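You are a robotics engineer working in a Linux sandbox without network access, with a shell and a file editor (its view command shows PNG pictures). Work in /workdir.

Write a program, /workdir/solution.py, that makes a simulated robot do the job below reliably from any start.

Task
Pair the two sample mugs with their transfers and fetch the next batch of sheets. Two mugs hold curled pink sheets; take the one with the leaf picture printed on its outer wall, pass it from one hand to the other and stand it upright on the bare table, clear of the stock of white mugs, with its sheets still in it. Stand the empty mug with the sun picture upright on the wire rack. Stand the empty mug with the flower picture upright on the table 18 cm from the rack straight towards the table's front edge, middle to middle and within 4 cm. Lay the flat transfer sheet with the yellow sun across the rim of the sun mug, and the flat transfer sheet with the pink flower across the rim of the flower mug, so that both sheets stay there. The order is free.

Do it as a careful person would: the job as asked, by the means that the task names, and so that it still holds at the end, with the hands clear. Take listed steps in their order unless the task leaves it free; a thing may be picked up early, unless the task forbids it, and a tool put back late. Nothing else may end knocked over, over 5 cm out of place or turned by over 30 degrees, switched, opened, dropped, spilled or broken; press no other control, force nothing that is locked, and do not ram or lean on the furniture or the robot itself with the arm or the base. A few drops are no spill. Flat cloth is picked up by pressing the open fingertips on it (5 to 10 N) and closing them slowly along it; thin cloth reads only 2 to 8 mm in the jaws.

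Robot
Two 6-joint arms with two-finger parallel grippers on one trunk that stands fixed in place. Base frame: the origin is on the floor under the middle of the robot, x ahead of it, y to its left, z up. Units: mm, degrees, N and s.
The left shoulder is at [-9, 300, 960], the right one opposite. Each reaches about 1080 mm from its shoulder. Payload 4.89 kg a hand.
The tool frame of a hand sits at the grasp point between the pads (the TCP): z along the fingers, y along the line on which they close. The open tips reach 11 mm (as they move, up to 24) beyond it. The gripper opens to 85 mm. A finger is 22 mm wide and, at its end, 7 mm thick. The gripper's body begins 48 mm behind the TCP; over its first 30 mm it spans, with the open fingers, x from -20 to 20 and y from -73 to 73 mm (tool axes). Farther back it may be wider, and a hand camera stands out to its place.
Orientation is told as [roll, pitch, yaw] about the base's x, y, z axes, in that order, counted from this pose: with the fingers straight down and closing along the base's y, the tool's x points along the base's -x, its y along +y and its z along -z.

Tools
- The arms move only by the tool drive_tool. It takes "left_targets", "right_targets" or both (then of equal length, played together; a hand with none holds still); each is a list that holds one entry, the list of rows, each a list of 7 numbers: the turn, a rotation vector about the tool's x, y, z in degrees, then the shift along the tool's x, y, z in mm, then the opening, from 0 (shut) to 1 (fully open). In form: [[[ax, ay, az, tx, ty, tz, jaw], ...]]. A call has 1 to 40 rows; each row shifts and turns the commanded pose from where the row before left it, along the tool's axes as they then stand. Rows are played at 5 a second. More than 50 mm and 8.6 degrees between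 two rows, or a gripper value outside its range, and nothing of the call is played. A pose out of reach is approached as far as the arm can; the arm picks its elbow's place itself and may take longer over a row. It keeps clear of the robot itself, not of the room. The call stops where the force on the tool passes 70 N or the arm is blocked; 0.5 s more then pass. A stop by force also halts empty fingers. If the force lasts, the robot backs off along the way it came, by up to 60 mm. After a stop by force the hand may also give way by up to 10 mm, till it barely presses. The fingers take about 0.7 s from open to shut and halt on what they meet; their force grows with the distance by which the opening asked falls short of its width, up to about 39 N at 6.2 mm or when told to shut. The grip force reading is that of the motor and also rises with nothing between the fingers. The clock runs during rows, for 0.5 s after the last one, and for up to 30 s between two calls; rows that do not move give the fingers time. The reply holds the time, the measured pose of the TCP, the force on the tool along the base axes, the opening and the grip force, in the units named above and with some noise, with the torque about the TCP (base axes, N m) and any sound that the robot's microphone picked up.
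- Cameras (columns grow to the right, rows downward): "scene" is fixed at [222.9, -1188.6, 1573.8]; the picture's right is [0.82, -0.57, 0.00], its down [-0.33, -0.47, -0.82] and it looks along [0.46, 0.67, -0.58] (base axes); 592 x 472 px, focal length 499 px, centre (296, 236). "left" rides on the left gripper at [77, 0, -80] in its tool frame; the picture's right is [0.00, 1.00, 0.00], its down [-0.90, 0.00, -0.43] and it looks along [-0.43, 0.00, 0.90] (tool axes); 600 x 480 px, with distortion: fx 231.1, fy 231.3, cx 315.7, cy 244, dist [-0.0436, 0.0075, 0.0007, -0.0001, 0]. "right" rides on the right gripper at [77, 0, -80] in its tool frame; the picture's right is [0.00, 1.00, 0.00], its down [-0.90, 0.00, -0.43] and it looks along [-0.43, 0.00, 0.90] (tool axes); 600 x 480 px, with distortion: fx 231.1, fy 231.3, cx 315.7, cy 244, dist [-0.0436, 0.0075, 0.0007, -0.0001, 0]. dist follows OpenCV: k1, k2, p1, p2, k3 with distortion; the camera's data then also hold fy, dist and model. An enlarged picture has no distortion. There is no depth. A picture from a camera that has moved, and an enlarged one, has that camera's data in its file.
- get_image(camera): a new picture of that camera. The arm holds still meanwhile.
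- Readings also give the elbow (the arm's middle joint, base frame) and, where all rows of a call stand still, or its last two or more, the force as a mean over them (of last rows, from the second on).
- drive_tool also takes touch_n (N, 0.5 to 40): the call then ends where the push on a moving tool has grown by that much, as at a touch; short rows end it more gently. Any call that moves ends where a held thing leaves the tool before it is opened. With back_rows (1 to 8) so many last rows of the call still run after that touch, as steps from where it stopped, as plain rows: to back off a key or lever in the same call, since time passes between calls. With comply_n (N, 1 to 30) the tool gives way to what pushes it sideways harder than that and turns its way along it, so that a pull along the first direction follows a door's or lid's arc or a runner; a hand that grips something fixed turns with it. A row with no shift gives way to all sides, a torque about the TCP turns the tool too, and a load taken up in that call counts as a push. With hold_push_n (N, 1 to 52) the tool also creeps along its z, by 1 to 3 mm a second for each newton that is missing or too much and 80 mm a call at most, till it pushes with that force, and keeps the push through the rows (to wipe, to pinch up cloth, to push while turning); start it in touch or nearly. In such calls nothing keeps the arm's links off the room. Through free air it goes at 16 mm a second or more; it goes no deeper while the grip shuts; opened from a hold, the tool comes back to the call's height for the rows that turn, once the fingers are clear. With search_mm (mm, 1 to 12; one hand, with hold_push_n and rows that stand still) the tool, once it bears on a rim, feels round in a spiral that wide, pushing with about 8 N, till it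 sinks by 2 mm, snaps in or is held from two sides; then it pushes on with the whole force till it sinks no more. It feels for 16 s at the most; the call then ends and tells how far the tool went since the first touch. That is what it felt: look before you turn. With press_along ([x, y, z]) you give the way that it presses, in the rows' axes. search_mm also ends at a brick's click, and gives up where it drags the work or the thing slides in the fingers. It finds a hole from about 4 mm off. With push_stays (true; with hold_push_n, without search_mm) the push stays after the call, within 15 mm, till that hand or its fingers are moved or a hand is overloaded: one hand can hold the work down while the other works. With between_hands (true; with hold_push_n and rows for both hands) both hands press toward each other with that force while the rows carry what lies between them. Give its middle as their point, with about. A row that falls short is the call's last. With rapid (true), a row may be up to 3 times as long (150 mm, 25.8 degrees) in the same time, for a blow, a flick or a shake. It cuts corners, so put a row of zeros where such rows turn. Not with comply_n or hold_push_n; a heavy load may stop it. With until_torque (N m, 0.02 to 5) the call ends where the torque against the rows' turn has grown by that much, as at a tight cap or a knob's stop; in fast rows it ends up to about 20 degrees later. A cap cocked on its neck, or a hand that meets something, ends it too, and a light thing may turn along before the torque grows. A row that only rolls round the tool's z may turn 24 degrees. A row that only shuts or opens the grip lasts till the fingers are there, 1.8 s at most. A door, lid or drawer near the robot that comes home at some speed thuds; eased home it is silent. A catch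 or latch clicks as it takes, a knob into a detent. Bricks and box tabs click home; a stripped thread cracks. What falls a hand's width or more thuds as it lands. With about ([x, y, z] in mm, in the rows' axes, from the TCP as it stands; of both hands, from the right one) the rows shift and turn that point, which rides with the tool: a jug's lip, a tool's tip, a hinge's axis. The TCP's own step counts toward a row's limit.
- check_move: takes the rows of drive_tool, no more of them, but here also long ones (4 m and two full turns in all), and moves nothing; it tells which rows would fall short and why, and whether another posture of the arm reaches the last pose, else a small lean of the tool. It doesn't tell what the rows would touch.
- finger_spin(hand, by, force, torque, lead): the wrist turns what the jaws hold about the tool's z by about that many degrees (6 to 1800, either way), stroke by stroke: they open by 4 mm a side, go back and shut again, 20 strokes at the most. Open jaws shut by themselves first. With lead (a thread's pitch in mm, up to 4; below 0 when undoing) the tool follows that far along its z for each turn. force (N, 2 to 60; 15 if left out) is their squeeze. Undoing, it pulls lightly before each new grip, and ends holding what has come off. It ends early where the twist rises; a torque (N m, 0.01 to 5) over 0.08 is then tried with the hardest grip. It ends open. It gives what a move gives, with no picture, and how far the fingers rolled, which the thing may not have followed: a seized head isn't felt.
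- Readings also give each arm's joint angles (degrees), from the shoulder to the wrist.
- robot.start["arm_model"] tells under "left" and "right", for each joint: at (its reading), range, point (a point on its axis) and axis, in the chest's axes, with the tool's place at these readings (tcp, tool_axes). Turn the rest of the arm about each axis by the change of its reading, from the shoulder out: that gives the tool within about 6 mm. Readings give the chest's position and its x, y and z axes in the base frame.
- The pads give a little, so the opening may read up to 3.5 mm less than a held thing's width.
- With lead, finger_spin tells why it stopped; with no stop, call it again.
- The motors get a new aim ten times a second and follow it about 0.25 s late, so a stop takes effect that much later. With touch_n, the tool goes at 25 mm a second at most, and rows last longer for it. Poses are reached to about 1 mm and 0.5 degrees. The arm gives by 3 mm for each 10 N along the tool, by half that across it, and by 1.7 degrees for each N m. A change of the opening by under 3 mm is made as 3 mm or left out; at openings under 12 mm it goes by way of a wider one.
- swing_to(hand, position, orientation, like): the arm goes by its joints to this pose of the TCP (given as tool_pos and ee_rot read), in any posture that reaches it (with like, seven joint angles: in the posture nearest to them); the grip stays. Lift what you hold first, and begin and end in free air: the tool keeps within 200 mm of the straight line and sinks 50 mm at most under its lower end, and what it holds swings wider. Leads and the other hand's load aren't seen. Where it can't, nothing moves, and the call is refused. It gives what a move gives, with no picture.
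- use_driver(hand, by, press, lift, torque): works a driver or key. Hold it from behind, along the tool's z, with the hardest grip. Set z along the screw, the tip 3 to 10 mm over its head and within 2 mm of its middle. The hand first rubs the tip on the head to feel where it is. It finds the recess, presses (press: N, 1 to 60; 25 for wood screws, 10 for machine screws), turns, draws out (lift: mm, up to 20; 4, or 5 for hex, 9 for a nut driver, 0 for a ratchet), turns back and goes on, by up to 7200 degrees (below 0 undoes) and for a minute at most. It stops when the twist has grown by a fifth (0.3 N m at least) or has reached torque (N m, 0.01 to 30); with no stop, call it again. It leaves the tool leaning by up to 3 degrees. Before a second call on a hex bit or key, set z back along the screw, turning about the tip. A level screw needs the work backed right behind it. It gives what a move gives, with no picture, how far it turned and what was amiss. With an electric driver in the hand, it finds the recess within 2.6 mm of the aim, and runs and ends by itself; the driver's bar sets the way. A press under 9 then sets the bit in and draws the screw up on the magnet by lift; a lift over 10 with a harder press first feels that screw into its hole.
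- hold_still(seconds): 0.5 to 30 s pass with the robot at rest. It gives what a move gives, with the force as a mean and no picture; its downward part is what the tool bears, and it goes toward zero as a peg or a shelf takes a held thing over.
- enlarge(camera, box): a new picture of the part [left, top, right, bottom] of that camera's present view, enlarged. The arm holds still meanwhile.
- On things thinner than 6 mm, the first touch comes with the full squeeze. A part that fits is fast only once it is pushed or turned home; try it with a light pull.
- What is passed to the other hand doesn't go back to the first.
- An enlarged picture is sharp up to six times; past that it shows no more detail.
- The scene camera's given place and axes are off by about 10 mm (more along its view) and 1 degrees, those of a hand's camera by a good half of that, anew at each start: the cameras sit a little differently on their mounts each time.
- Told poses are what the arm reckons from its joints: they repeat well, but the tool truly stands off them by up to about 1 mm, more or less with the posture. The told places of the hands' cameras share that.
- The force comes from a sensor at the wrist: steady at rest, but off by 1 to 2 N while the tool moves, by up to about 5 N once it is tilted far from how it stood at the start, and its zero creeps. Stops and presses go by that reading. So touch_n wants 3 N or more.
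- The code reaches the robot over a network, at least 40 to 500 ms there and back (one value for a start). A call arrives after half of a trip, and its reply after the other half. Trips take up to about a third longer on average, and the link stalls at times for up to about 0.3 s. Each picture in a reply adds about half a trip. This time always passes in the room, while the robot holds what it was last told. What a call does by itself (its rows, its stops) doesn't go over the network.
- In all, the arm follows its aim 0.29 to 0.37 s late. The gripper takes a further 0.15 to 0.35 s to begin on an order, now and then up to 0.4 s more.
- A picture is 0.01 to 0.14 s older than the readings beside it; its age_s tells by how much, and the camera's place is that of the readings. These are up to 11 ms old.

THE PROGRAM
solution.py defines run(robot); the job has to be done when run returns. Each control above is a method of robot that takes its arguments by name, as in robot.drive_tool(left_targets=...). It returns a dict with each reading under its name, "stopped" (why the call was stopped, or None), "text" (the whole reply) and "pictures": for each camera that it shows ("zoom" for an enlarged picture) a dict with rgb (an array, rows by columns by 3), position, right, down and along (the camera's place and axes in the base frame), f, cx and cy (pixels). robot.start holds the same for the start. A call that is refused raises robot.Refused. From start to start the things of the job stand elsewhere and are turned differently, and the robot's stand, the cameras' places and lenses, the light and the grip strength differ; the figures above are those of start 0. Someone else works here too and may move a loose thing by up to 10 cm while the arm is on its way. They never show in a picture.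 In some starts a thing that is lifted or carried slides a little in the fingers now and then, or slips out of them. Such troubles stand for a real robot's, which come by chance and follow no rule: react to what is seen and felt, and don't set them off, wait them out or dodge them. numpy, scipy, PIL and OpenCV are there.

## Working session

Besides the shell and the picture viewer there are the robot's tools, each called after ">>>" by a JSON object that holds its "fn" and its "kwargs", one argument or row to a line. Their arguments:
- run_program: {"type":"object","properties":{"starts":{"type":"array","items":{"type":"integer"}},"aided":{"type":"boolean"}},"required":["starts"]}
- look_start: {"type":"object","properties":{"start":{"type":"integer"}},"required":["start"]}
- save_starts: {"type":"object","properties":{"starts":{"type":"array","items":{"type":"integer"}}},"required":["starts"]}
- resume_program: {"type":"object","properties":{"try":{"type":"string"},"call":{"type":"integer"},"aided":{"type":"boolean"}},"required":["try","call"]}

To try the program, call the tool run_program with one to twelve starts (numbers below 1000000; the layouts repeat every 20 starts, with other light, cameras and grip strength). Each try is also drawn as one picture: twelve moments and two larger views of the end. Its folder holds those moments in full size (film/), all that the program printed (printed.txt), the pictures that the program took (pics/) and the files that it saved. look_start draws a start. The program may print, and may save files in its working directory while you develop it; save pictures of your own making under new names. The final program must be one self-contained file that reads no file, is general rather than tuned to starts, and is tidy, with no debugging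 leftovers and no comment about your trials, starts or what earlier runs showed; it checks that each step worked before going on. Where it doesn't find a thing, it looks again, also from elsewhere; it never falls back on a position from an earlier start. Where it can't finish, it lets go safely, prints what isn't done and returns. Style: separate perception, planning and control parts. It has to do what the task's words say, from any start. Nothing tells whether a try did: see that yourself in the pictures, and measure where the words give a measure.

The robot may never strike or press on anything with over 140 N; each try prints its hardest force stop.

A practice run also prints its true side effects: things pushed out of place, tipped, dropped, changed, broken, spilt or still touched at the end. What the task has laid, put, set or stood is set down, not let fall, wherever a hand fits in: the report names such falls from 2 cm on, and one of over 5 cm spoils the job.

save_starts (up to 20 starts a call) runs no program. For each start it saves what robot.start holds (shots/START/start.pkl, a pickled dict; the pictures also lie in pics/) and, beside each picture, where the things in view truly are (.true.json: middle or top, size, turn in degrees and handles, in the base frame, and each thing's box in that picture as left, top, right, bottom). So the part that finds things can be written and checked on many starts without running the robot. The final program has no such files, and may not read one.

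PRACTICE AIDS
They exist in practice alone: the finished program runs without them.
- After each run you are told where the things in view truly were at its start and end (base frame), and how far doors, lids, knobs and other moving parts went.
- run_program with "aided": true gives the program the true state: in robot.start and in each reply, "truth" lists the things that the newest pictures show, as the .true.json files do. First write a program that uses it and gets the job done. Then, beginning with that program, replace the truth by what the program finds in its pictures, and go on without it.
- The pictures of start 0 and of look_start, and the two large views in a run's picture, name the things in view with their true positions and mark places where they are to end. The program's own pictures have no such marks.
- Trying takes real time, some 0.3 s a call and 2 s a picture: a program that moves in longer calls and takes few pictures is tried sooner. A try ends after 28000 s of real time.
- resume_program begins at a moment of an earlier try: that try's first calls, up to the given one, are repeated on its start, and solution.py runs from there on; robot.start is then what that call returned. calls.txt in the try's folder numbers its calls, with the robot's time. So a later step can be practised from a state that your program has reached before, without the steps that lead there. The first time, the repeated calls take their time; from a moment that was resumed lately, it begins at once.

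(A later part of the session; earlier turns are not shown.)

```bash
cd /workdir && cat dev/p2_plan.py dev/p3_ctrl.py
```

```text
# --- Where things go, and by which way ------------------------------------------------

def goal_of(scene, name):
    """Where the middle of a sample mug's foot is to stand."""
    if not (scene.rack and scene.edge):
        raise Trouble("the rack or the table's edge is not seen")
    if name == "sun":
        return scene.rack.centre
    return at_height(scene.rack.centre - FLOWER_OFFSET * towards(scene.edge.inward), scene.z)


def discs_of_mug(mug):
    if mug.handle is None:
        return [(*mug.rim[:2], MUG_RADIUS + 12.0)]
    handle = mug.rim + (HANDLE_REACH - 14.0) * towards(mug.handle)
    return [(*mug.rim[:2], MUG_RADIUS), (*handle[:2], 14.0)]


def obstacles(scene, without=(), rack=True, sheets=False):
    """Discs (x, y, radius) that cover the things on the table."""
    discs = [(1e4, 1e4, 0.0)]
    for mug in [*scene.others, *scene.mugs.values()]:
        if not any(mug is thing for thing in without):
            discs += discs_of_mug(mug)
    if rack and scene.rack:
        discs += [(*scene.rack.point(a * 36.0, b * 48.0)[:2], 52.0) for a in (-1, 1) for b in (-1, 1)]
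    for sheet in [*scene.laid.values(), *(scene.sheets.values() if sheets else ())]:
        if not any(sheet is thing for thing in without):
            discs.append((*sheet.centre[:2], 58.0))
    return np.array(discs)


def clearance(points, discs):
    """The distance of each point from the nearest disc."""
    gaps = np.linalg.norm(np.asarray(points)[..., None, :2] - discs[:, :2], axis=-1) - discs[:, 2]
    return gaps.min(-1)


def plan_detour(scene, start, end, radius, discs):
    """The point to go by, so that a thing of this radius passes the discs on a short way."""
    grid = np.arange(-260.0, 261.0, 20.0)
    vias = (start + end) / 2 + np.array([(x, y, 0.0) for x in grid for y in grid])
    vias = vias[[scene.edge.depth(via) >= min(scene.edge.depth(end), 70.0) for via in vias]]
    share = np.linspace(0.0, 1.0, 25)[:, None, None]
    cost = 0.05 * np.linalg.norm(vias - (start + end) / 2, axis=1)
    for terminal in (start, end):
        crowding = np.maximum(0.0, radius + 15.0 - clearance(terminal + share * (vias - terminal), discs))
        cost += np.linalg.norm(vias - terminal, axis=1) * (1.0 + (crowding ** 2).mean(0) / 30.0)
    return vias[cost.argmin()]


# --- Looking --------------------------------------------------------------------------

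def camera_over(kinematics, spot, R):
    """The pose with the TCP at the spot's height and the camera above it; None if out of reach."""
    pose = Pose(at_height(spot - R @ CAMERA_PLACE, spot[2]), R)
    return pose if kinematics.posture(pose) is not None else None


def reaching_out(kinematics, spot):
    """Tool axes that reach a far spot, with the camera looking down."""
    outward = heading_of(spot - kinematics.base)
    return [reaching(outward + change, lean) for lean in (28.0, 36.0) for change in (15, 30, -30)]


def plan_look(kinematics, spot, yaw):
    """A pose with the camera straight above a spot, or as near to that as the arm gets."""
    outward = towards(heading_of(spot - kinematics.base))
    choices = [hanging(yaw + change) for change in (0, -30, 30, -60, 60, -90, 90)]
    for give in (0.0, 40.0, -40.0, 80.0, -80.0, 160.0, 260.0):
        for R in choices + reaching_out(kinematics, spot):
            pose = camera_over(kinematics, spot - give * outward, R)
            if pose:
                return pose
    raise Trouble("the arm cannot look there")


def plan_side_looks(kinematics, mug, mugs, height):
    """Poses at this height from which the camera sees a mug's outer wall past the other mugs."""
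    others = [other for other in mugs if other is not mug]
    outward = heading_of(mug.rim - kinematics.base)
    eye_height = height + 105.0
    looks = []
    for side in outward + np.array([-75.0, 105.0, 195.0]):
        spot = at_height(mug.rim + 0.75 * (eye_height - mug.rim[2] + 45.0) * towards(side), height)
        wall = mug.rim + MUG_RADIUS * towards(side + np.arange(-40.0, 41.0, 10.0)) - 45.0 * UP
        hidden = behind_mugs(wall, at_height(spot, eye_height), others).mean()
        poses = [camera_over(kinematics, spot, R) for R in reaching_out(kinematics, mug.rim)]
        if hidden < 0.6 and any(poses):
            looks.append((hidden, next(filter(None, poses))))
    return [pose for _, pose in sorted(looks, key=lambda look: look[0])]


# --- Carrying a mug by its rim --------------------------------------------------------

def plan_rim_carry(kinematics, scene, mug, goal):
    """The poses at which to take a mug by its rim and to stand it on the goal.

    Its handle ends up away from where the left hand will bring the sheet.
    """
    discs = obstacles(scene, without=[mug], rack=False)
    options = []
    for side in np.arange(0.0, 360.0, 15.0):
        if abs(wrap(side - mug.handle)) < 60:
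            continue
        for flip in (-90.0, 90.0):
            for lean in (0.0, 18.0, -18.0):
                R = hanging(side + flip, lean, side + 90.0)
                take = Pose(mug.rim + RIM_RADIUS * towards(side) - RIM_GRIP_DEPTH * UP, R)
                hand = take.p + np.array([(0, 55, -60), (0, -55, -60), CAMERA_PLACE]) @ R.T
                crowding = np.maximum(0.0, 75.0 - clearance(hand, discs)).sum()
                camera_drop = max(0.0, 80.0 - (R @ CAMERA_PLACE)[2])
                for handle in (np.clip(wrap(mug.handle + 60.0), -65, 65) - 60.0, -120.0, -60.0, 0.0):
                    spin = wrap(handle - mug.handle)
                    put = Pose(goal + RIM_RADIUS * towards(side + spin) +
                               (MUG_HEIGHT - RIM_GRIP_DEPTH) * UP, turn(spin * UP) @ R)
                    options.append((crowding + 3 * abs(lean) + camera_drop + 0.2 * abs(spin) +
                                    0.08 * abs(wrap(side + flip)), take, put, spin))
    for _, take, put, spin in sorted(options, key=lambda option: option[0]):
        postures = [kinematics.posture(shifted(pose, rise * UP))
                    for pose in (take, put) for rise in (0.0, 110.0)]
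        if all(joints is not None and abs(joints[6]) < 150 for joints in postures) and \
                abs(postures[2][6] - postures[0][6] + spin) < 90:
            return take, put
    raise Trouble("the mug or its goal is out of reach")


# --- The leaf mug ---------------------------------------------------------------------

def body_grips(mug, neighbours):
    """Poses that take a mug across its top with the handle under the hand, the roomiest first."""
    discs = np.array([(1e4, 1e4, 0.0)] + [(*other.rim[:2], MUG_RADIUS) for other in neighbours
                                          if other.rim[2] > mug.rim[2] - 40])
    corners = np.array([(x, y) for x in (-19.0, 10.0) for y in (-52.0, 52.0)])
    options = []
    for offset in np.arange(-42.0, 43.0, 3.0):
        heading = mug.handle + 180.0 + offset
        fingers = mug.rim + corners @ np.array([towards(heading), towards(heading + 90.0)])
        room = clearance(fingers, discs).min()
        if room > 0:
            options.append((0.03 * abs(offset) - min(room, 15.0), heading))
    return [Pose(mug.rim - BODY_GRIP_DEPTH * UP, reaching(heading, lean))
            for _, heading in sorted(options) for lean in (28.0, 34.0)]


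def side_grip(rim, heading):
    """The pose that takes a mug's body from the side, camera up, below the other hand."""
    z = level(heading, 15.0)[:, 2]
    y = towards(heading - 90.0)
    return Pose(rim - SIDE_GRIP_DEPTH * UP, np.column_stack([np.cross(y, z), y, z]))


def reaches_side(left, rim, heading):
    return all(left.posture(shifted(side_grip(rim, heading), -back * towards(heading)), True)
               is not None for back in (0.0, 90.0))


def plan_handover(right, left, scene, mug, grip):
    """The right hand's pose and the left hand's heading, low over the bare table."""
    discs = obstacles(scene, without=[mug], sheets=True)
    spots = [scene.edge.place(depth, y) for depth in np.arange(160.0, 330.0, 20.0)
             for y in np.arange(-40.0, 220.0, 20.0)]
    middle = (right.base + left.base) / 2 + (500.0, 40.0, 0.0)
    for spot in sorted(spots, key=lambda spot: apart(spot, middle) +
                       5 * max(0.0, 110.0 - clearance(spot, discs))):
        rim = spot + (HANDOVER_HEIGHT + MUG_HEIGHT) * UP
        for heading in (-58.0, -50.0, -42.0):
            spin = heading + 180.0 - heading_of(grip.R[:, 2])
            give = Pose(rim - BODY_GRIP_DEPTH * UP, turn(spin * UP) @ grip.R)
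            if right.posture(give) is not None and reaches_side(left, rim, heading):
                return give, heading
    raise Trouble("there is no place to pass the mug")


def plan_leaf_fetch(right, left, scene, mug, neighbours):
    """The right hand's grip, its way to just above the handover, and the left hand's heading."""
    tiers = 1 if scene.is_low(mug) else 2
    height = scene.z + (tiers + 1) * MUG_HEIGHT + 30.0 - BODY_GRIP_DEPTH
    plans = []
    for grip in body_grips(mug, neighbours):
        joints = right.posture(grip)
        if joints is None or right.posture(Pose(at_height(grip.p, height), grip.R)) is None:
            continue
        give, heading = plan_handover(right, left, scene, mug, grip)
        way = [Pose(at_height(grip.p, height), grip.R), Pose(at_height(give.p, height), give.R),
               shifted(give, 20.0 * UP)]
        if plan_way(right, grip, joints, way, loaded=True):
            plans.append((abs(right.posture(give)[6] - joints[6]) > 180, len(plans), grip, way, heading))
            if not plans[-1][0]:
                break
    if not plans:
        raise Trouble("the leaf mug is out of reach")
    return min(plans)[2:]


def plan_side_grip(left, mug):
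    """A heading from which the left hand takes a standing mug, with the handle beyond it."""
    straight = heading_of(mug.rim - left.base) - 15.0
    for heading in sorted(mug.handle + np.arange(-54.0, 55.0, 6.0),
                          key=lambda heading: abs(wrap(heading - straight))):
        if reaches_side(left, mug.rim, heading):
            return heading
    raise Trouble("the leaf mug is out of the left hand's reach")


def plan_leaf_place(left, scene):
    """A bare spot for the leaf mug, out of the way of the rest of the job, and a heading."""
    rack = goal_of(scene, "sun")
    mugs, things = obstacles(scene, rack=False), obstacles(scene, sheets=True)
    spots = [scene.edge.place(depth, y) for depth in np.arange(380.0, 560.0, 20.0)
             for y in np.arange(120.0, 460.0, 20.0)]

    def cost(spot):
        room = min(clearance(spot, things), scene.map.clearance(spot))
        return apart(spot, rack + (40.0, 310.0, 0.0)) + 3 * max(0.0, 110.0 - room) + \
            2 * max(0.0, 170.0 - clearance(spot, mugs))

    for spot in sorted(spots, key=cost):
        heading = heading_of(spot - left.base) - 12.0
        if reaches_side(left, spot + MUG_HEIGHT * UP, heading):
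            return spot, heading
    raise Trouble("there is no free place for the leaf mug")


# --- The flat sheets ------------------------------------------------------------------

def squared_to(sheet, heading):
    """The same sheet, described from the side that runs nearest to a heading."""
    quarters = int(round((heading - sheet.angle) / 90.0))
    return Rectangle(sheet.centre, sheet.angle + 90.0 * quarters, np.roll(sheet.size, quarters))


def overhangs(sheet, edge):
    """Whether a sheet lies over the edge so that the left hand can take it."""
    sheet = squared_to(sheet, edge.inward)
    corner = sheet.point(-sheet.size[0] / 2, sheet.size[1] / 2)
    return abs(sheet.angle - edge.inward) < 7 and -edge.depth(corner) > OVERHANG - 5


def pressing(sheet, offset=(20.0, 0.0), twist=0.0):
    """The pose that sets both fingertips on a sheet, at an offset from its middle."""
    return Pose(sheet.point(*offset) + TIP_REACH * UP, hanging(sheet.angle + twist))


def hand_room(pose, discs):
    """How far the half open hand and its camera stay from the discs."""
    corners = [(x, y, 0.0) for x in (-20.0, 20.0) for y in (-60.0, 0.0, 60.0)]
    return clearance(pose.p + np.array([*corners, (95, -25, 0), (95, 25, 0)]) @ pose.R.T, discs).min()


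def plan_slide_free(kinematics, scene, sheet):
    """The poses of the fingertips that draw a sheet away from the mugs that hem it in."""
    mugs, things = obstacles(scene, rack=False), obstacles(scene, without=[sheet], sheets=True)
    shift = max(70.0 * towards(np.arange(0.0, 360.0, 20.0)), key=lambda shift: min(
        clearance(sheet.centre + shift, things), 2 * scene.edge.depth(sheet.centre + shift)))
    presses = [pressing(sheet, (along, across), twist) for twist in (0, -30, 30, -60, 60, -90, 90)
               for along in (0.0, -15.0, 15.0) for across in (0.0, -15.0, 15.0)]
    for press in sorted(presses, key=lambda press: -min(hand_room(press, mugs), 14.0)):
        poses = [press, shifted(press, shift)]
        if hand_room(press, mugs) > 2 and all(kinematics.posture(p) is not None for p in poses):
            return poses
    raise Trouble("the sheet is hemmed in")


def plan_slide(kinematics, scene, sheet):
    """The poses of the fingertips that slide a sheet towards, or part way over, the front edge."""
    edge = scene.edge
    squared = squared_to(sheet, edge.inward)
    if hand_room(pressing(squared), obstacles(scene, rack=False)) < 8:
        return plan_slide_free(kinematics, scene, sheet)
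    discs = obstacles(scene, without=[sheet], sheets=True)
    ends = [edge.place(squared.size[0] / 2 - OVERHANG, y) for y in np.arange(-260.0, -90.0, 10.0)]
    for end in sorted(ends, key=lambda end: abs(end[1] + 200.0) +
                      5 * max(0.0, 110.0 - clearance(end, discs))):
        via = plan_detour(scene, sheet.centre, end, 58.0, discs)
        poses = [pressing(squared), *(pressing(Rectangle(centre, edge.inward, squared.size))
                                      for centre in (via, end))]
        if all(kinematics.posture(pose) is not None for pose in poses):
            return poses
    raise Trouble("the sheet is out of reach")


def plan_sheet_grip(sheet, edge):
    """The pose that takes the overhanging left corner by its faces, between table and stand."""
    sheet = squared_to(sheet, edge.inward)
    pinch = sheet.point(8.5 - sheet.size[0] / 2, sheet.size[1] / 2 - 7.0) - 2.0 * UP
    return backed(Pose(pinch, level(edge.inward - 83.0, 15.0, 15.0)), TIP_REACH - 8.0)


def laying_heading(left, mug, discs):
    """A heading from which the left hand reaches the rim, clear of the other things."""
    straight = heading_of(mug.rim - left.base) - 15.0

    def cost(heading):
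        along, aside = towards(heading), towards(heading + 90.0)
        hand = [mug.rim - back * along - 32.0 * aside for back in range(100, 380, 40)]
        hand.append(mug.rim - 135.0 * along + 25.0 * aside)
        return abs(heading - straight) + 2 * max(0.0, 70.0 - clearance(hand, discs).min())

    for heading in sorted(np.arange(-84.0, -20.0, 3.0), key=cost):
        poses = [Pose(mug.rim - back * towards(heading) - 32.0 * towards(heading + 90.0) + rise * UP,
                      level(heading)) for back, rise in ((55, 0), (55, 90), (125, 0), (125, 110))]
        if all(left.posture(pose, True) is not None for pose in poses):
            return heading
    raise Trouble("the mug is out of the left hand's reach")


def laying_pose(rim, heading, ahead, aside):
    """The pose that centres a sheet on a rim, as far as the lower finger clears the mug.

    The sheet's middle lies `ahead` of the TCP and `aside` to its left.
    """
    from_tip = np.array([ahead - TIP_REACH, max(aside - FINGER_WIDTH / 2, 0.0)])
    shortfall = max(0.0, MUG_RADIUS + 3.0 - np.linalg.norm(from_tip))
    ahead, aside = np.array([ahead, aside]) + shortfall * unit(from_tip)
    return Pose(rim - ahead * towards(heading) - aside * towards(heading + 90.0) + 2.0 * UP,
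                level(heading))


def sheet_in_hand(pose, sheet):
    """How far the sheet's middle lies ahead of the TCP, and to its left."""
    heading = heading_of(pose.R[:, 2])
    return (sheet.centre - pose.p) @ towards(heading), (sheet.centre - pose.p) @ towards(heading + 90.0)


# ======================================================================================
# Control
# ======================================================================================

class Rig:
    """The robot and its newest readings."""

    def __init__(self, robot):
        self.robot = robot
        self.readings = dict(robot.start)

    def call(self, control, **arguments):
        try:
            reply = getattr(self.robot, control)(**arguments)
        except self.robot.Refused as refusal:
            raise Trouble(f"{control} was refused: {refusal}") from refusal
        self.readings.update(reply)
        return reply


class Arm:
    """One arm with its gripper."""

    ROWS_PER_CALL = 40

    def __init__(self, rig, side):
        self.rig, self.side = rig, side
        self.kinematics = Kinematics(rig.readings["arm_model"][side],
                                     np.array(rig.readings["chest position"]))
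        self.mount = Mount()
        self.opening = min(self.width, FULL_OPENING)
        self.widths = (0.0, 0.0)     # between which the held thing's width lies
        self.trail = []              # the poses passed since the fingers shut on something

    def reading(self, name):
        return np.array(self.rig.readings[f"{self.side}_{name}"], float)

    @property
    def pose(self):
        R = Rotation.from_euler("xyz", self.reading("ee_rot"), degrees=True).as_matrix()
        return Pose(self.reading("tool_pos"), R @ FINGERS_DOWN)

    @property
    def width(self):
        return float(self.reading("gripper_width"))

    def play(self, rows, **options):
        return self.rig.call("drive_tool", **{f"{self.side}_targets": [rows]}, **options)

    def row(self, spin=(0, 0, 0), shift=(0, 0, 0)):
        return [*map(float, spin), *map(float, shift), self.opening / FULL_OPENING]

    def follow(self, *targets, speed=220.0, spin_speed=40.0, opening=None, settle=0, **options):
        """Go straight through the targets; tells why the robot stopped early, if it did."""
        if opening is not None:
            self.opening = opening
        last, rows = self.pose, []
        way = plan_way(self.kinematics, last, self.reading("joint angles"), targets,
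                       bool(self.trail), speed / 5, spin_speed / 5)
        if way is None:
            raise Trouble(f"the {self.side} arm has no way to {np.round(targets[-1].p).tolist()}")
        for pose in way:
            rows.append(self.row(turn_vector(last.R.T @ pose.R), last.R.T @ (pose.p - last.p)))
            last = pose
        rows += [self.row()] * settle
        for first in range(0, len(rows), self.ROWS_PER_CALL):
            reply = self.play(rows[first:first + self.ROWS_PER_CALL], **options)
            if reply["stopped"]:
                return reply["stopped"]
        return None

    def move(self, *targets, **options):
        """Go straight through the targets, and make sure of having arrived."""
        stopped = self.follow(*targets, **options)
        if self.trail and not stopped:
            self.trail += targets
        goal, pose = targets[-1], self.pose
        if stopped or np.linalg.norm(pose.p - goal.p) > 9 or \
                np.linalg.norm(turn_vector(pose.R.T @ goal.R)) > 3:
            raise Trouble(f"the {self.side} hand did not reach {np.round(goal.p).tolist()}: "
                          f"{stopped or 'it fell short'}")

    def feel(self, target, force=4.0, speed=12.0):
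        """Creep towards the target; True if the hand met something on the way."""
        return self.follow(target, speed=speed, touch_n=force) is not None

    def swing(self, pose, joints):
        angles = Rotation.from_matrix(pose.R @ FINGERS_DOWN).as_euler("xyz", degrees=True)
        reply = self.rig.call("swing_to", hand=self.side, position=pose.p.tolist(),
                              orientation=angles.tolist(), like=joints.tolist())
        if reply["stopped"]:
            raise Trouble(f"the {self.side} arm was stopped: {reply['stopped']}")

    def grip(self, *openings):
        """Take the fingers through these openings, without moving the hand."""
        rows = []
        for self.opening in openings:
            rows.append(self.row())
        self.play(rows)

    def over(self, target, height, **options):
        """Rise to a height, cross over, and come down on the target."""
        pose = self.pose
        way = [Pose(at_height(pose.p, height), pose.R)] if pose.p[2] < height - 5 else []
        if target.p[2] < height - 5:
            way.append(Pose(at_height(target.p, height), target.R))
        self.move(*way, target, **options)

    def ease_onto(self, target, approach):
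        """Bring the open fingers round a thing that barely fits, trying aside after a touch."""
        for aside in (0.0, 2.0, -2.0, 4.0, -4.0):
            goal = shifted(target, aside * target.R[:, 1])
            if aside:
                self.move(shifted(goal, -approach), speed=40.0)
            if not self.feel(goal, speed=20.0) or np.linalg.norm(self.pose.p - goal.p) < 3.0:
                return
        self.move(shifted(target, -approach), speed=40.0)
        raise Trouble("the fingers do not get round the mug")

    def take(self, widths, *openings):
        """Shut the fingers by way of these openings on a thing whose width is in a range."""
        self.grip(*openings, 0.0)
        self.widths, self.trail = widths, [self.pose]
        if not self.holding:
            self.release(openings[0] + 15.0)
            raise Trouble(f"the {self.side} hand got no hold")

    @property
    def holding(self):
        return bool(self.trail) and self.widths[0] < self.width < self.widths[1]

    def check_hold(self):
        if not self.holding:
            raise Trouble(f"the {self.side} hand has lost what it held")

    def carry(self, *targets, **options):
        """Move with a thing, making sure after each stretch that it is still held."""
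        for target in targets:
            self.move(target, **options)
            self.check_hold()

    def set_down(self, drop):
        """Lower the held mug by up to this much, till it stands."""
        touched = self.feel(shifted(self.pose, -drop * UP))
        self.check_hold()
        if not touched:
            raise Trouble("the mug did not touch down")

    def release(self, opening):
        """Open slowly to this width."""
        opening = min(opening, FULL_OPENING)
        first = min(max(self.width + 6.0, 13.0), opening)
        self.grip(*np.linspace(first, opening, 2 + int((opening - first) / 14.0)))
        self.trail = []

    def picture(self):
        reply = self.rig.call("get_image", camera=self.side)
        return View(reply["pictures"][self.side], self.mount, masked=not self.trail)
```

```bash
cd /workdir && cat dev/p4_job.py dev/dbg.py dev/dbg2.py dev/build.sh dev/keep.sh dev/tl.py
```

```text
# ======================================================================================
# The job
# ======================================================================================

def viewpoint(x, y, z, R):
    return Pose(np.array([x, y, z], float), R)


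# The right camera sees the table from these poses; they differ enough to calibrate it.
TABLE_VIEWS = [viewpoint(560, -300, 1080, hanging(0)),
               viewpoint(560, -330, 1030, hanging(80)),
               viewpoint(770, -200, 1040, hanging(0, 10, 0)),
               viewpoint(680, 50, 1050, hanging(-30)),
               viewpoint(560, -200, 1010, hanging(-90, 15, 90)),
               viewpoint(480, -260, 1000, hanging(-140, 20, 40))]
MORE_TABLE_VIEWS = [viewpoint(720, -330, 1040, reaching(10, 20)),
                    viewpoint(700, -80, 1040, reaching(50, 20)),
                    viewpoint(520, 80, 1020, hanging(-80)),
                    viewpoint(480, -120, 1080, hanging(0))]
STOCK_VIEWS = [viewpoint(700, -760, 1100, reaching(-10, 25)),
               viewpoint(730, -900, 1070, reaching(-20, 30)),
               viewpoint(720, -1000, 1060, reaching(-28, 35))]
MORE_STOCK_VIEWS = [viewpoint(640, -1080, 1060, reaching(-35, 35)),
                    viewpoint(830, -930, 1060, reaching(-22, 38)),
                    viewpoint(560, -880, 1080, reaching(-25, 25)),
                    viewpoint(800, -600, 1080, reaching(0, 28))]
LEFT_REST = viewpoint(560, 410, 1060, level(-8, 15))

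MUG_WIDTHS = (72.0, 83.5)        # what the fingers read across a mug, its wall and a sheet
WALL_WIDTHS = (2.5, 12.0)
SHEET_WIDTHS = (0.5, 6.0)


class Job:
    """The steps of the job, each checked, and tried again from a fresh look if it fails."""

    TRIES = 4

    def __init__(self, robot):
        rig = Rig(robot)
        self.left, self.right = Arm(rig, "left"), Arm(rig, "right")
        self.z = None                # the table's height
        self.scene = None
        self.leaf_passed = False
        self.leaf_stands = False
        self.sheets_spilt = False

    # --- Looking ----------------------------------------------------------------------

    @property
    def safe_height(self):
        """The fingers pass over two tiers of mugs at this height."""
        return self.z + 2 * MUG_HEIGHT + 50.0

    def view_from(self, pose):
        self.right.over(pose, min(pose.p[2], self.right.pose.p[2] + 300.0), opening=FULL_OPENING,
                        settle=1)
        return self.right.picture()

    def look_down(self, point, height=320.0, yaw=0.0):
        """A picture from straight above a point, from this height over the table."""
        return self.view_from(plan_look(self.right.kinematics, at_height(point, self.z + height), yaw))

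    def survey(self):
        """Find everything on the table, with more views if something is not seen."""
        views = []
        for poses in (TABLE_VIEWS, MORE_TABLE_VIEWS):
            views += [self.view_from(pose) for pose in poses]
            if self.z is None:
                self.z = calibrate(views, self.right.mount, Scene.LOW, Scene.HIGH)
            scene = Scene(views, self.z, self.scene)
            if not scene.missing():
                break
        else:
            print("Not seen:", ", ".join(scene.missing()))
        self.scene = scene

    def find_leaf_mug(self):
        """The leaf mug and its neighbours: on the table if it was seen there, else in the stock."""
        scene = self.scene
        if "leaf" in scene.mugs and scene.mugs["leaf"].rim[2] < self.z + 1.5 * MUG_HEIGHT:
            return scene.mugs["leaf"], scene.stock
        views = []
        for poses in (STOCK_VIEWS, MORE_STOCK_VIEWS):
            views += [self.view_from(pose) for pose in poses]
            mugs = [mug for tier in (1, 2) for mug in find_rims(
                views, Plane((380.0, -1250.0), (1120.0, -420.0), self.z + tier * MUG_HEIGHT, 2.0))]
            leaf = find_printed(views, mugs, "leaf")
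            if leaf:
                leaf.handle = find_handle(views, leaf, mugs)
                return leaf, [mug for mug in mugs if mug is not leaf]
        raise Trouble("the leaf mug is not seen")

    @staticmethod
    def confirm_rim(view, mug, tolerance=12.0):
        """Bring a mug's place up to date from a new picture; it must be about where it was."""
        rim = fit_rim([view], mug.rim)
        if rim is None or apart(rim, mug.rim) > tolerance:
            raise Trouble("a mug is not where it was")
        mug.rim = at_height(rim, mug.rim[2])

    def inspect_mug(self, name, yaw=0.0):
        """Look down on a sample mug for its exact place and its handle."""
        mug = self.scene.mugs.get(name)
        if mug is None:
            raise Trouble(f"the {name} mug is not seen")
        view = self.look_down(mug.rim, yaw=yaw)
        self.confirm_rim(view, mug)
        mug.handle = find_handle([view], mug, self.scene.stock)
        return mug

    def inspect_sheet(self, name, place):
        """Look down on a sheet that lies on the table near a place."""
        near_edge = self.scene.edge.depth(place) < 40
        view = self.look_down(place + (30.0 if near_edge else 0.0) * towards(self.scene.edge.inward),
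                              230.0 if near_edge else 320.0)
        sheet = find_sheets([view], Plane.around(place, 200.0, 2.0)).get(name)
        if sheet is None:
            raise Trouble(f"the {name} sheet is not where it was")
        self.scene.sheets[name] = sheet
        return sheet

    # --- The leaf mug -----------------------------------------------------------------

    def fetch_leaf_mug(self):
        give, heading = self.lift_leaf_mug()
        self.hand_over(give, heading)
        self.stand_leaf_mug()

    def lift_leaf_mug(self):
        """Take the leaf mug with the right hand and bring it to the place of the handover."""
        arm, scene = self.right, self.scene
        mug, neighbours = self.find_leaf_mug()
        high = self.safe_height + MUG_HEIGHT - 32.0
        lift = high - (mug.rim[2] - BODY_GRIP_DEPTH)
        grip = plan_body_grip(arm.kinematics, mug, neighbours, lift)
        view = self.view_from(backed(grip, 85.0))
        self.confirm_rim(view, mug)
        give, heading = plan_handover(arm.kinematics, self.left.kinematics, scene, grip)

        arm.move(Pose(mug.rim + 28.0 * UP, grip.R), speed=70.0, settle=1)
        self.confirm_rim(arm.picture(), mug, 4.0)
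        arm.ease_onto(Pose(mug.rim - BODY_GRIP_DEPTH * UP, grip.R), -34.0 * UP)
        arm.take(MUG_WIDTHS, 70.0)
        if arm.feel(shifted(arm.pose, 20.0 * UP), force=14.0, speed=20.0):
            arm.check_hold()
            raise Trouble("the leaf mug is caught")
        arm.check_hold()

        if apart(grip.p, give.p) > 150:
            arm.carry(Pose(at_height(grip.p, high), grip.R), speed=80.0)
            spin = wrap(heading_of(give.R[:, 2]) - heading_of(grip.R[:, 2]) - 90.0) + 90.0
            via = Pose(at_height((grip.p + give.p) / 2, high), turn(spin / 2 * UP) @ grip.R)
            above = shifted(give, (MUG_HEIGHT + 15.0) * UP)
            arm.carry(via, above, speed=170.0, spin_speed=32.0)
        arm.carry(shifted(give, 20.0 * UP), speed=90.0, settle=1)
        return give, heading

    def held_rim(self):
        """Where the rim of the mug in the right hand is, which may have slid in the fingers."""
        view = self.right.picture()
        for slid in (0.0, 8.0, 16.0):
            guess = self.right.pose.p + (BODY_GRIP_DEPTH - slid) * UP
            rim = fit_rim([view], guess, height_doubt=20.0)
            if rim is not None:
                return rim
        raise Trouble("the mug is not seen in the hand")

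    def hand_over(self, give, heading):
        left, right = self.left, self.right
        foot = self.held_rim()[2] - MUG_HEIGHT
        right.carry(shifted(right.pose, (self.z + HANDOVER_HEIGHT - foot) * UP), speed=50.0)
        ahead = towards(heading)
        take = side_grip(give.p + BODY_GRIP_DEPTH * UP, heading)
        left.move(shifted(take, 130.0 * UP - 100.0 * ahead), shifted(take, -90.0 * ahead),
                  opening=FULL_OPENING)
        right.check_hold()
        take = side_grip(self.held_rim(), heading)
        left.move(shifted(take, -50.0 * ahead), speed=60.0)
        left.ease_onto(take, 50.0 * ahead)
        right.check_hold()
        left.take(MUG_WIDTHS, 70.0)
        right.release(FULL_OPENING)
        self.leaf_passed = True
        right.move(backed(right.pose, 60.0), speed=50.0)
        right.move(viewpoint(520, -220, 1060, reaching(90, 20)))
        left.check_hold()

    def stand_leaf_mug(self):
        arm, scene = self.left, self.scene
        spot, heading = plan_leaf_place(arm.kinematics, scene)
        start = arm.pose
        end = Pose(at_height(spot, start.p[2]), side_grip(spot, heading).R)
        via = plan_detour(scene, start.p, end.p, HANDLE_REACH,
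                          obstacles(scene, without=[scene.mugs.get("leaf")]))
        arm.carry(Pose(via, side_grip(via, heading_of(via - arm.kinematics.base) - 15.0).R), end,
                  speed=120.0, spin_speed=25.0)
        arm.set_down(HANDOVER_HEIGHT + 14.0)
        arm.release(FULL_OPENING)
        arm.move(shifted(arm.pose, -60.0 * towards(heading)), speed=40.0)
        arm.move(shifted(arm.pose, 120.0 * UP), settle=1)
        view = arm.picture()
        mugs = find_rims([view], Plane.around(spot + MUG_HEIGHT * UP, 110.0, 2.0))
        arm.move(LEFT_REST)
        if not mugs:
            raise Trouble("the leaf mug does not stand where it was put")
        scene.mugs["leaf"] = mugs[0]
        self.sheets_spilt = not holds_sheets(view, mugs[0])
        self.leaf_stands = True

    def leaf_done(self):
        mug = self.scene.mugs.get("leaf")
        seen_on_table = mug is not None and abs(mug.rim[2] - self.z - MUG_HEIGHT) < 8
        return self.leaf_stands or (self.leaf_passed and seen_on_table and
                                    mug.rim[1] > goal_of(self.scene, "sun")[1] + 220)

    # --- The sample mugs --------------------------------------------------------------

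    def mug_done(self, name):
        mug = self.scene.mugs.get(name)
        return mug is not None and apart(mug.rim, goal_of(self.scene, name)) < 22

    def check_rack(self, views):
        """Make sure that the rack is still where it was seen."""
        rack = find_rack(views, Plane.around(self.scene.rack.centre, 260.0, 2.0))
        if rack is None or apart(rack.centre, self.scene.rack.centre) > 10:
            raise Trouble("the rack is not where it was")

    def move_mug(self, name):
        arm, scene = self.right, self.scene
        goal = goal_of(scene, name)
        if name in scene.laid:
            raise Trouble(f"the {name} mug is out of place under its sheet")
        for sheet_name, sheet in list(scene.sheets.items()):
            if apart(sheet.centre, goal) < 170:
                self.slide_to_edge(sheet_name)
        self.check_rack([self.look_down(scene.rack.centre - (30.0, 0.0, 0.0))])
        mug = self.inspect_mug(name)
        take, put = plan_rim_carry(arm.kinematics, scene, mug, goal)

        arm.move(Pose(at_height(take.p, arm.pose.p[2] - 30.0), take.R), shifted(take, 42.0 * UP),
                 settle=1)
        before = mug.rim
        self.confirm_rim(arm.picture(), mug, 5.0)
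        take = shifted(take, mug.rim - before)
        arm.grip(38.0)
        if arm.feel(take, speed=25.0):
            raise Trouble(f"the fingers met something at the {name} mug")
        arm.take(WALL_WIDTHS, 25.0, 15.0)

        height = max(self.z + CARRY_HEIGHT + MUG_HEIGHT, mug.rim[2] + 20.0) - RIM_GRIP_DEPTH
        via = plan_detour(scene, mug.rim, at_height(goal, mug.rim[2]), HANDLE_REACH,
                          obstacles(scene, without=[mug], rack=name != "sun"))
        arm.carry(Pose(at_height(take.p, height), take.R), speed=50.0)
        arm.carry(Pose(at_height(via + take.p - mug.rim, height), take.R),
                  Pose(at_height(put.p, height), put.R), speed=130.0)
        arm.set_down(height - put.p[2] + 8.0)
        arm.release(38.0)
        arm.move(shifted(arm.pose, 50.0 * UP), speed=80.0)
        mug.rim = goal + MUG_HEIGHT * UP
        self.inspect_mug(name)

    # --- The flat sheets --------------------------------------------------------------

    def slide_to_edge(self, name):
        """Slide a sheet with the fingertips till it overhangs the front edge; gives the sheet."""
        arm, scene = self.right, self.scene
        if name not in scene.sheets or not scene.edge:
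            raise Trouble(f"the {name} sheet is not seen")
        sheet = self.inspect_sheet(name, scene.sheets[name].centre)
        for _ in range(3):
            if overhangs(sheet, scene.edge):
                return sheet
            press, *way = plan_slide(arm.kinematics, scene, sheet)
            arm.move(Pose(at_height(press.p, self.z + 150.0), press.R), shifted(press, 12.0 * UP),
                     opening=42.0)
            if not arm.feel(shifted(press, -8.0 * UP), force=3.0, speed=10.0):
                raise Trouble("the fingertips did not meet the sheet")
            height = arm.pose.p[2]
            arm.move(*(Pose(at_height(pose.p, height), pose.R) for pose in way), speed=55.0,
                     spin_speed=15.0, hold_push_n=4.0)
            arm.move(shifted(arm.pose, 20.0 * UP), speed=40.0)
            sheet = self.inspect_sheet(name, at_height(way[-1].p, self.z))
        raise Trouble(f"the {name} sheet does not follow the fingertips")

    def sheet_done(self, name):
        sheet, mug = self.scene.laid.get(name), self.scene.mugs.get(name)
        return bool(sheet and mug) and apart(sheet.centre, mug.rim) < 22

    def sheet_on_rim(self, name, mug):
        """The sheet that the right camera sees at the height of a mug's rim."""
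        sheet = find_sheets([self.right.picture()], Plane.around(mug.rim, 130.0, 2.0)).get(name)
        if sheet is None:
            raise Trouble(f"the {name} sheet is not seen on its mug")
        return sheet

    def lay_sheet(self, name):
        arm, scene = self.left, self.scene
        sheet = self.slide_to_edge(name)
        mug = self.inspect_mug(name, yaw=-60.0)
        self.right.move(shifted(self.right.pose, 70.0 * UP))
        heading = laying_heading(arm.kinematics, mug, obstacles(scene, without=[mug], rack=False))

        grip = plan_sheet_grip(sheet, scene.edge)
        ready = backed(grip, 40.0)
        entry = Pose(grip.p + (80.0, 120.0, 220.0), level(-65.0, 15.0, 15.0))
        arm.move(entry, shifted(ready, 80.0 * UP), opening=30.0)
        arm.move(ready, speed=90.0)
        if arm.feel(grip, force=6.0, speed=25.0):
            raise Trouble("the left hand met something at the table's edge")
        arm.take(SHEET_WIDTHS, 21.0, 13.0)
        del scene.sheets[name]
        arm.carry(shifted(grip, 170.0 * UP), speed=100.0)

        # The far corner droops: bring it beyond the rim, lower, and draw the sheet back level.
        lay = laying_pose(mug.rim, heading, *sheet_in_hand(grip, sheet))
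        beyond = 15.0 * towards(heading_of(mug.rim - lay.p))
        rolled = level(heading, roll=12.0)
        arm.carry(Pose(lay.p + beyond + 70.0 * UP, rolled), speed=130.0)
        arm.carry(Pose(lay.p + beyond + 22.0 * UP, rolled), speed=45.0)
        arm.move(Pose(lay.p + 12.0 * UP, level(heading, roll=6.0)), shifted(lay, 3.0 * UP),
                 speed=22.0, spin_speed=10.0)
        arm.check_hold()
        lay = laying_pose(mug.rim, heading, *sheet_in_hand(arm.pose, self.sheet_on_rim(name, mug)))
        arm.move(shifted(lay, 3.0 * UP), lay, speed=15.0)
        arm.release(21.0)
        arm.move(backed(lay, 50.0), speed=50.0)
        arm.move(shifted(backed(lay, 70.0), 110.0 * UP), LEFT_REST)
        scene.laid[name] = self.sheet_on_rim(name, mug)

    # --- Going through the steps ------------------------------------------------------

    def clear_hands(self):
        """Put back what a hand still holds, the way that it came, and withdraw both hands."""
        left, right = self.left, self.right
        if left.holding and right.holding:
            right.release(FULL_OPENING)
        if right.holding:
            self.rest_left()
        for arm in (right, left):
            if arm.holding:
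                origin, *way = arm.trail
                if arm.widths == SHEET_WIDTHS:
                    arm.move(*way[::-1], origin, speed=90.0)
                else:
                    arm.move(*way[::-1], shifted(origin, 15.0 * UP), speed=120.0)
                    arm.feel(shifted(origin, -(HANDOVER_HEIGHT + 14.0) * UP))
                arm.release(FULL_OPENING if arm.widths == MUG_WIDTHS else 30.0)
            arm.trail = []
            if arm is right and right.pose.p[2] < self.safe_height + 20:
                right.move(backed(right.pose, 30.0), speed=50.0)
                right.move(Pose(at_height(right.pose.p, self.safe_height + 60.0), right.pose.R))
        self.rest_left()

    def rest_left(self):
        arm = self.left
        if np.linalg.norm(arm.pose.p - LEFT_REST.p) > 20:
            away = shifted(arm.pose, -60.0 * towards(heading_of(arm.pose.R[:, 2])))
            arm.move(away, speed=50.0)
            arm.move(Pose(at_height(away.p, max(away.p[2], self.z + 210.0)), away.R), LEFT_REST)

    def steps(self):
        """Each step with its name and its test, in the order in which they are done."""
        return [("the leaf mug passed on and stood on the table", self.leaf_done, self.fetch_leaf_mug),
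                ("the sun mug on the rack", lambda: self.mug_done("sun"), lambda: self.move_mug("sun")),
                ("the flower mug before the rack", lambda: self.mug_done("flower"),
                 lambda: self.move_mug("flower")),
                ("the flower sheet on its mug", lambda: self.sheet_done("flower"),
                 lambda: self.lay_sheet("flower")),
                ("the sun sheet on its mug", lambda: self.sheet_done("sun"),
                 lambda: self.lay_sheet("sun"))]

    def undone(self):
        if not (self.scene and self.scene.rack and self.scene.edge):
            return self.steps()
        return [step for step in self.steps() if not step[1]()]

    def work(self):
        """Do the steps that are not done, till a fresh survey shows none left to try."""
        self.left.swing(LEFT_REST, self.left.kinematics.posture(LEFT_REST, flipped=True))
        self.survey()
        tries, fresh = Counter(), True
        while True:
            todo = [step for step in self.undone() if tries[step[0]] < self.TRIES]
            if not todo and fresh:
                return
            if not todo:
                self.survey()
                fresh = True
                continue
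            name, _, action = todo[0]
            tries[name] += 1
            try:
                action()
                fresh = False
            except Trouble as trouble:
                print(f"Trouble with {name}: {trouble}.")
                self.clear_hands()
                self.survey()
                fresh = True


def run(robot):
    job = Job(robot)
    try:
        job.work()
    except Trouble as trouble:
        print(f"Stopping: {trouble}.")
        try:
            if job.z is not None:
                job.clear_hands()
        except Trouble as further:
            print(f"The hands could not be cleared: {further}.")
    left_over = [name for name, _, _ in job.undone()]
    if job.sheets_spilt:
        left_over.append("the leaf mug's sheets kept in it")
    print("Not done: " + "; ".join(left_over) + "." if left_over else "The job is done.")

np.set_printoptions(precision=1,suppress=True,linewidth=200)
TRUTH={}
_call=Rig.call
def _dcall(self,control,**a):
    r=_call(self,control,**a)
    for t in r.get('truth') or []: TRUTH[t['name']]=t
    self.ncall=getattr(self,'ncall',0)+1
    if control in('drive_tool','hold_still','swing_to'):
        ex=[l[:170] for l in r['text'].split('\n') if not l.startswith(('left_','right_','time','chest','left joints','right joints'))]
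        hs=[h for h in('left','right') if h+'_targets' in a or a.get('hand')==h or control=='hold_still']
        with open('log.txt','a') as f:
            for h in hs: print(self.ncall,f"t={r['time']} {h[0]} p={r[h+'_tool_pos']} r={r[h+'_ee_rot']} F={r.get(h+'_mean force',r[h+'_wrist_force'])} M={r[h+'_moment']} w={r[h+'_gripper_width']} g={r[h+'_finger_force']}",ex or '',file=f)
    elif 'pictures' in r:
        with open('log.txt','a') as f: print(self.ncall,control,a,file=f)
    return r
Rig.call=_dcall
def tell(N):
    t=TRUTH[N];print('  ',N,t['centre'],[[int(x) for x in c] for c in t['own_corners']] if 'own_corners' in t else (t['yaw'],t['tilt'],t['foot_top_z']),t.get('lies_open',''))
def tmug(n):
    t=TRUTH[n];return np.array(t['centre'])-17*towards(t['yaw']),t['yaw']

def _log(*a):
    with open('log.txt','a') as f: print('#',*a,file=f)
def _wrap(name,show):
    fn=globals()[name]
    def w(*a,**k):
        r=fn(*a,**k);_log(name,show(r,a));return r
    globals()[name]=w
_wrap('calibrate',lambda r,a:(round(r,1),a[1].error.round(2).tolist()))
_wrap('fit_rim',lambda r,a:(r,'guess',np.array(a[1])))
_wrap('find_handle',lambda r,a:r)
_wrap('find_rack',lambda r,a:r)
_wrap('find_front_edge',lambda r,a:r)
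_wrap('find_sheets',lambda r,a:r)
_wrap('find_printed',lambda r,a:(a[2],r,r and {k:int(v) for k,v in read_prints(a[0],r,a[1]).items()}))
_wrap('holds_sheets',lambda r,a:r)
_wrap('laying_heading',lambda r,a:r)
for _n in('survey','fetch_leaf_mug','hand_over','stand_leaf_mug','move_mug','slide_to_edge','lay_sheet','clear_hands'):
    def _mk(n,fn):
        def w(self,*a):
            _log('>>>>',n,*[x for x in a if isinstance(x,str)]);return fn(self,*a)
        return w
    setattr(Job,_n,_mk(_n,getattr(Job,_n)))
cd /workdir/dev
cat p0_geom.py p1_vision.py p2_kin.py p2_plan.py p3_ctrl.py p4_job.py > ../solution.py
if [ "$1" = dbg ]; then cat dbg.py dbg2.py >> ../solution.py; fi
# keep.sh: copy all runs' pictures and logs to data/
for d in /workdir/runs/0*; do n=$(basename $d); case $n in 00[2-8]*) continue;; esac
 if [ ! -d /workdir/data/$n ] && [ -d $d/pics ]; then mkdir -p /workdir/data/$n; cp -r $d/pics $d/log.txt $d/calls.txt $d/printed.txt /workdir/data/$n/ 2>/dev/null; fi; done
import sys,glob,time,json,os
sys.path.insert(0,'/workdir/dev')
from cam import load
from mont import mont
from truth import truth
exec(open('/workdir/dev/p0_geom.py').read()+open('/workdir/dev/p1_vision.py').read())
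np.set_printoptions(precision=1,suppress=True,linewidth=200)
def views_of(d,m,cam='right'): return [View(load(f),m) for f in sorted(glob.glob(f'{d}/*_{cam}.png')) if '000_' not in f]
def tm(T,n): t=T[n];return np.array(t['centre'])-17*towards(t['yaw'])+[0,0,47.5]
import re
def run_of(d):
    """mount, z, list of (call number, cam, view, context) for a kept run"""
    L=open(d+'/log.txt').read().split('\n')
    c=[l for l in L if l.startswith('# calibrate')][0];z,e=eval(c[12:])
    m={'right':Mount(),'left':Mount()};m['right'].error=np.array(e)
    files=[f for f in sorted(glob.glob(d+'/pics/*.png')) if '/000_' not in f and 'zoom' not in f]
    out=[];ctx='';last={}
    for l in L:
        if l.startswith('# >>>>'): ctx=l[7:].strip()
        k=re.match(r'\d+ t=\S+ (\w) p=(\[.*?\]) r=(\[.*?\])',l)
        if k: last[k[1]]=Pose(np.array(eval(k[2])),Rotation.from_euler('xyz',eval(k[3]),degrees=True).as_matrix()@FINGERS_DOWN)
        k=re.match(r"(\d+) get_image \{'camera': '(\w+)'",l)
        if k:
            f=files[len(out)];v=View(load(f),m[k[2]]);v.file=f;v.ctx=ctx;v.cam=k[2];v.call=int(k[1]);v.tool=last.get(k[2][0]);out.append(v)
    m['right'].learn_gripper(out[:6])
    return z,out
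def shift_of(d):
    s=int(d.split('start')[-1])%20;return np.array(truth(s)['sun transfer sheet']['centre'])-[470,-350,760]
RUNS=sorted(glob.glob('/workdir/data/0*_start*'))
```

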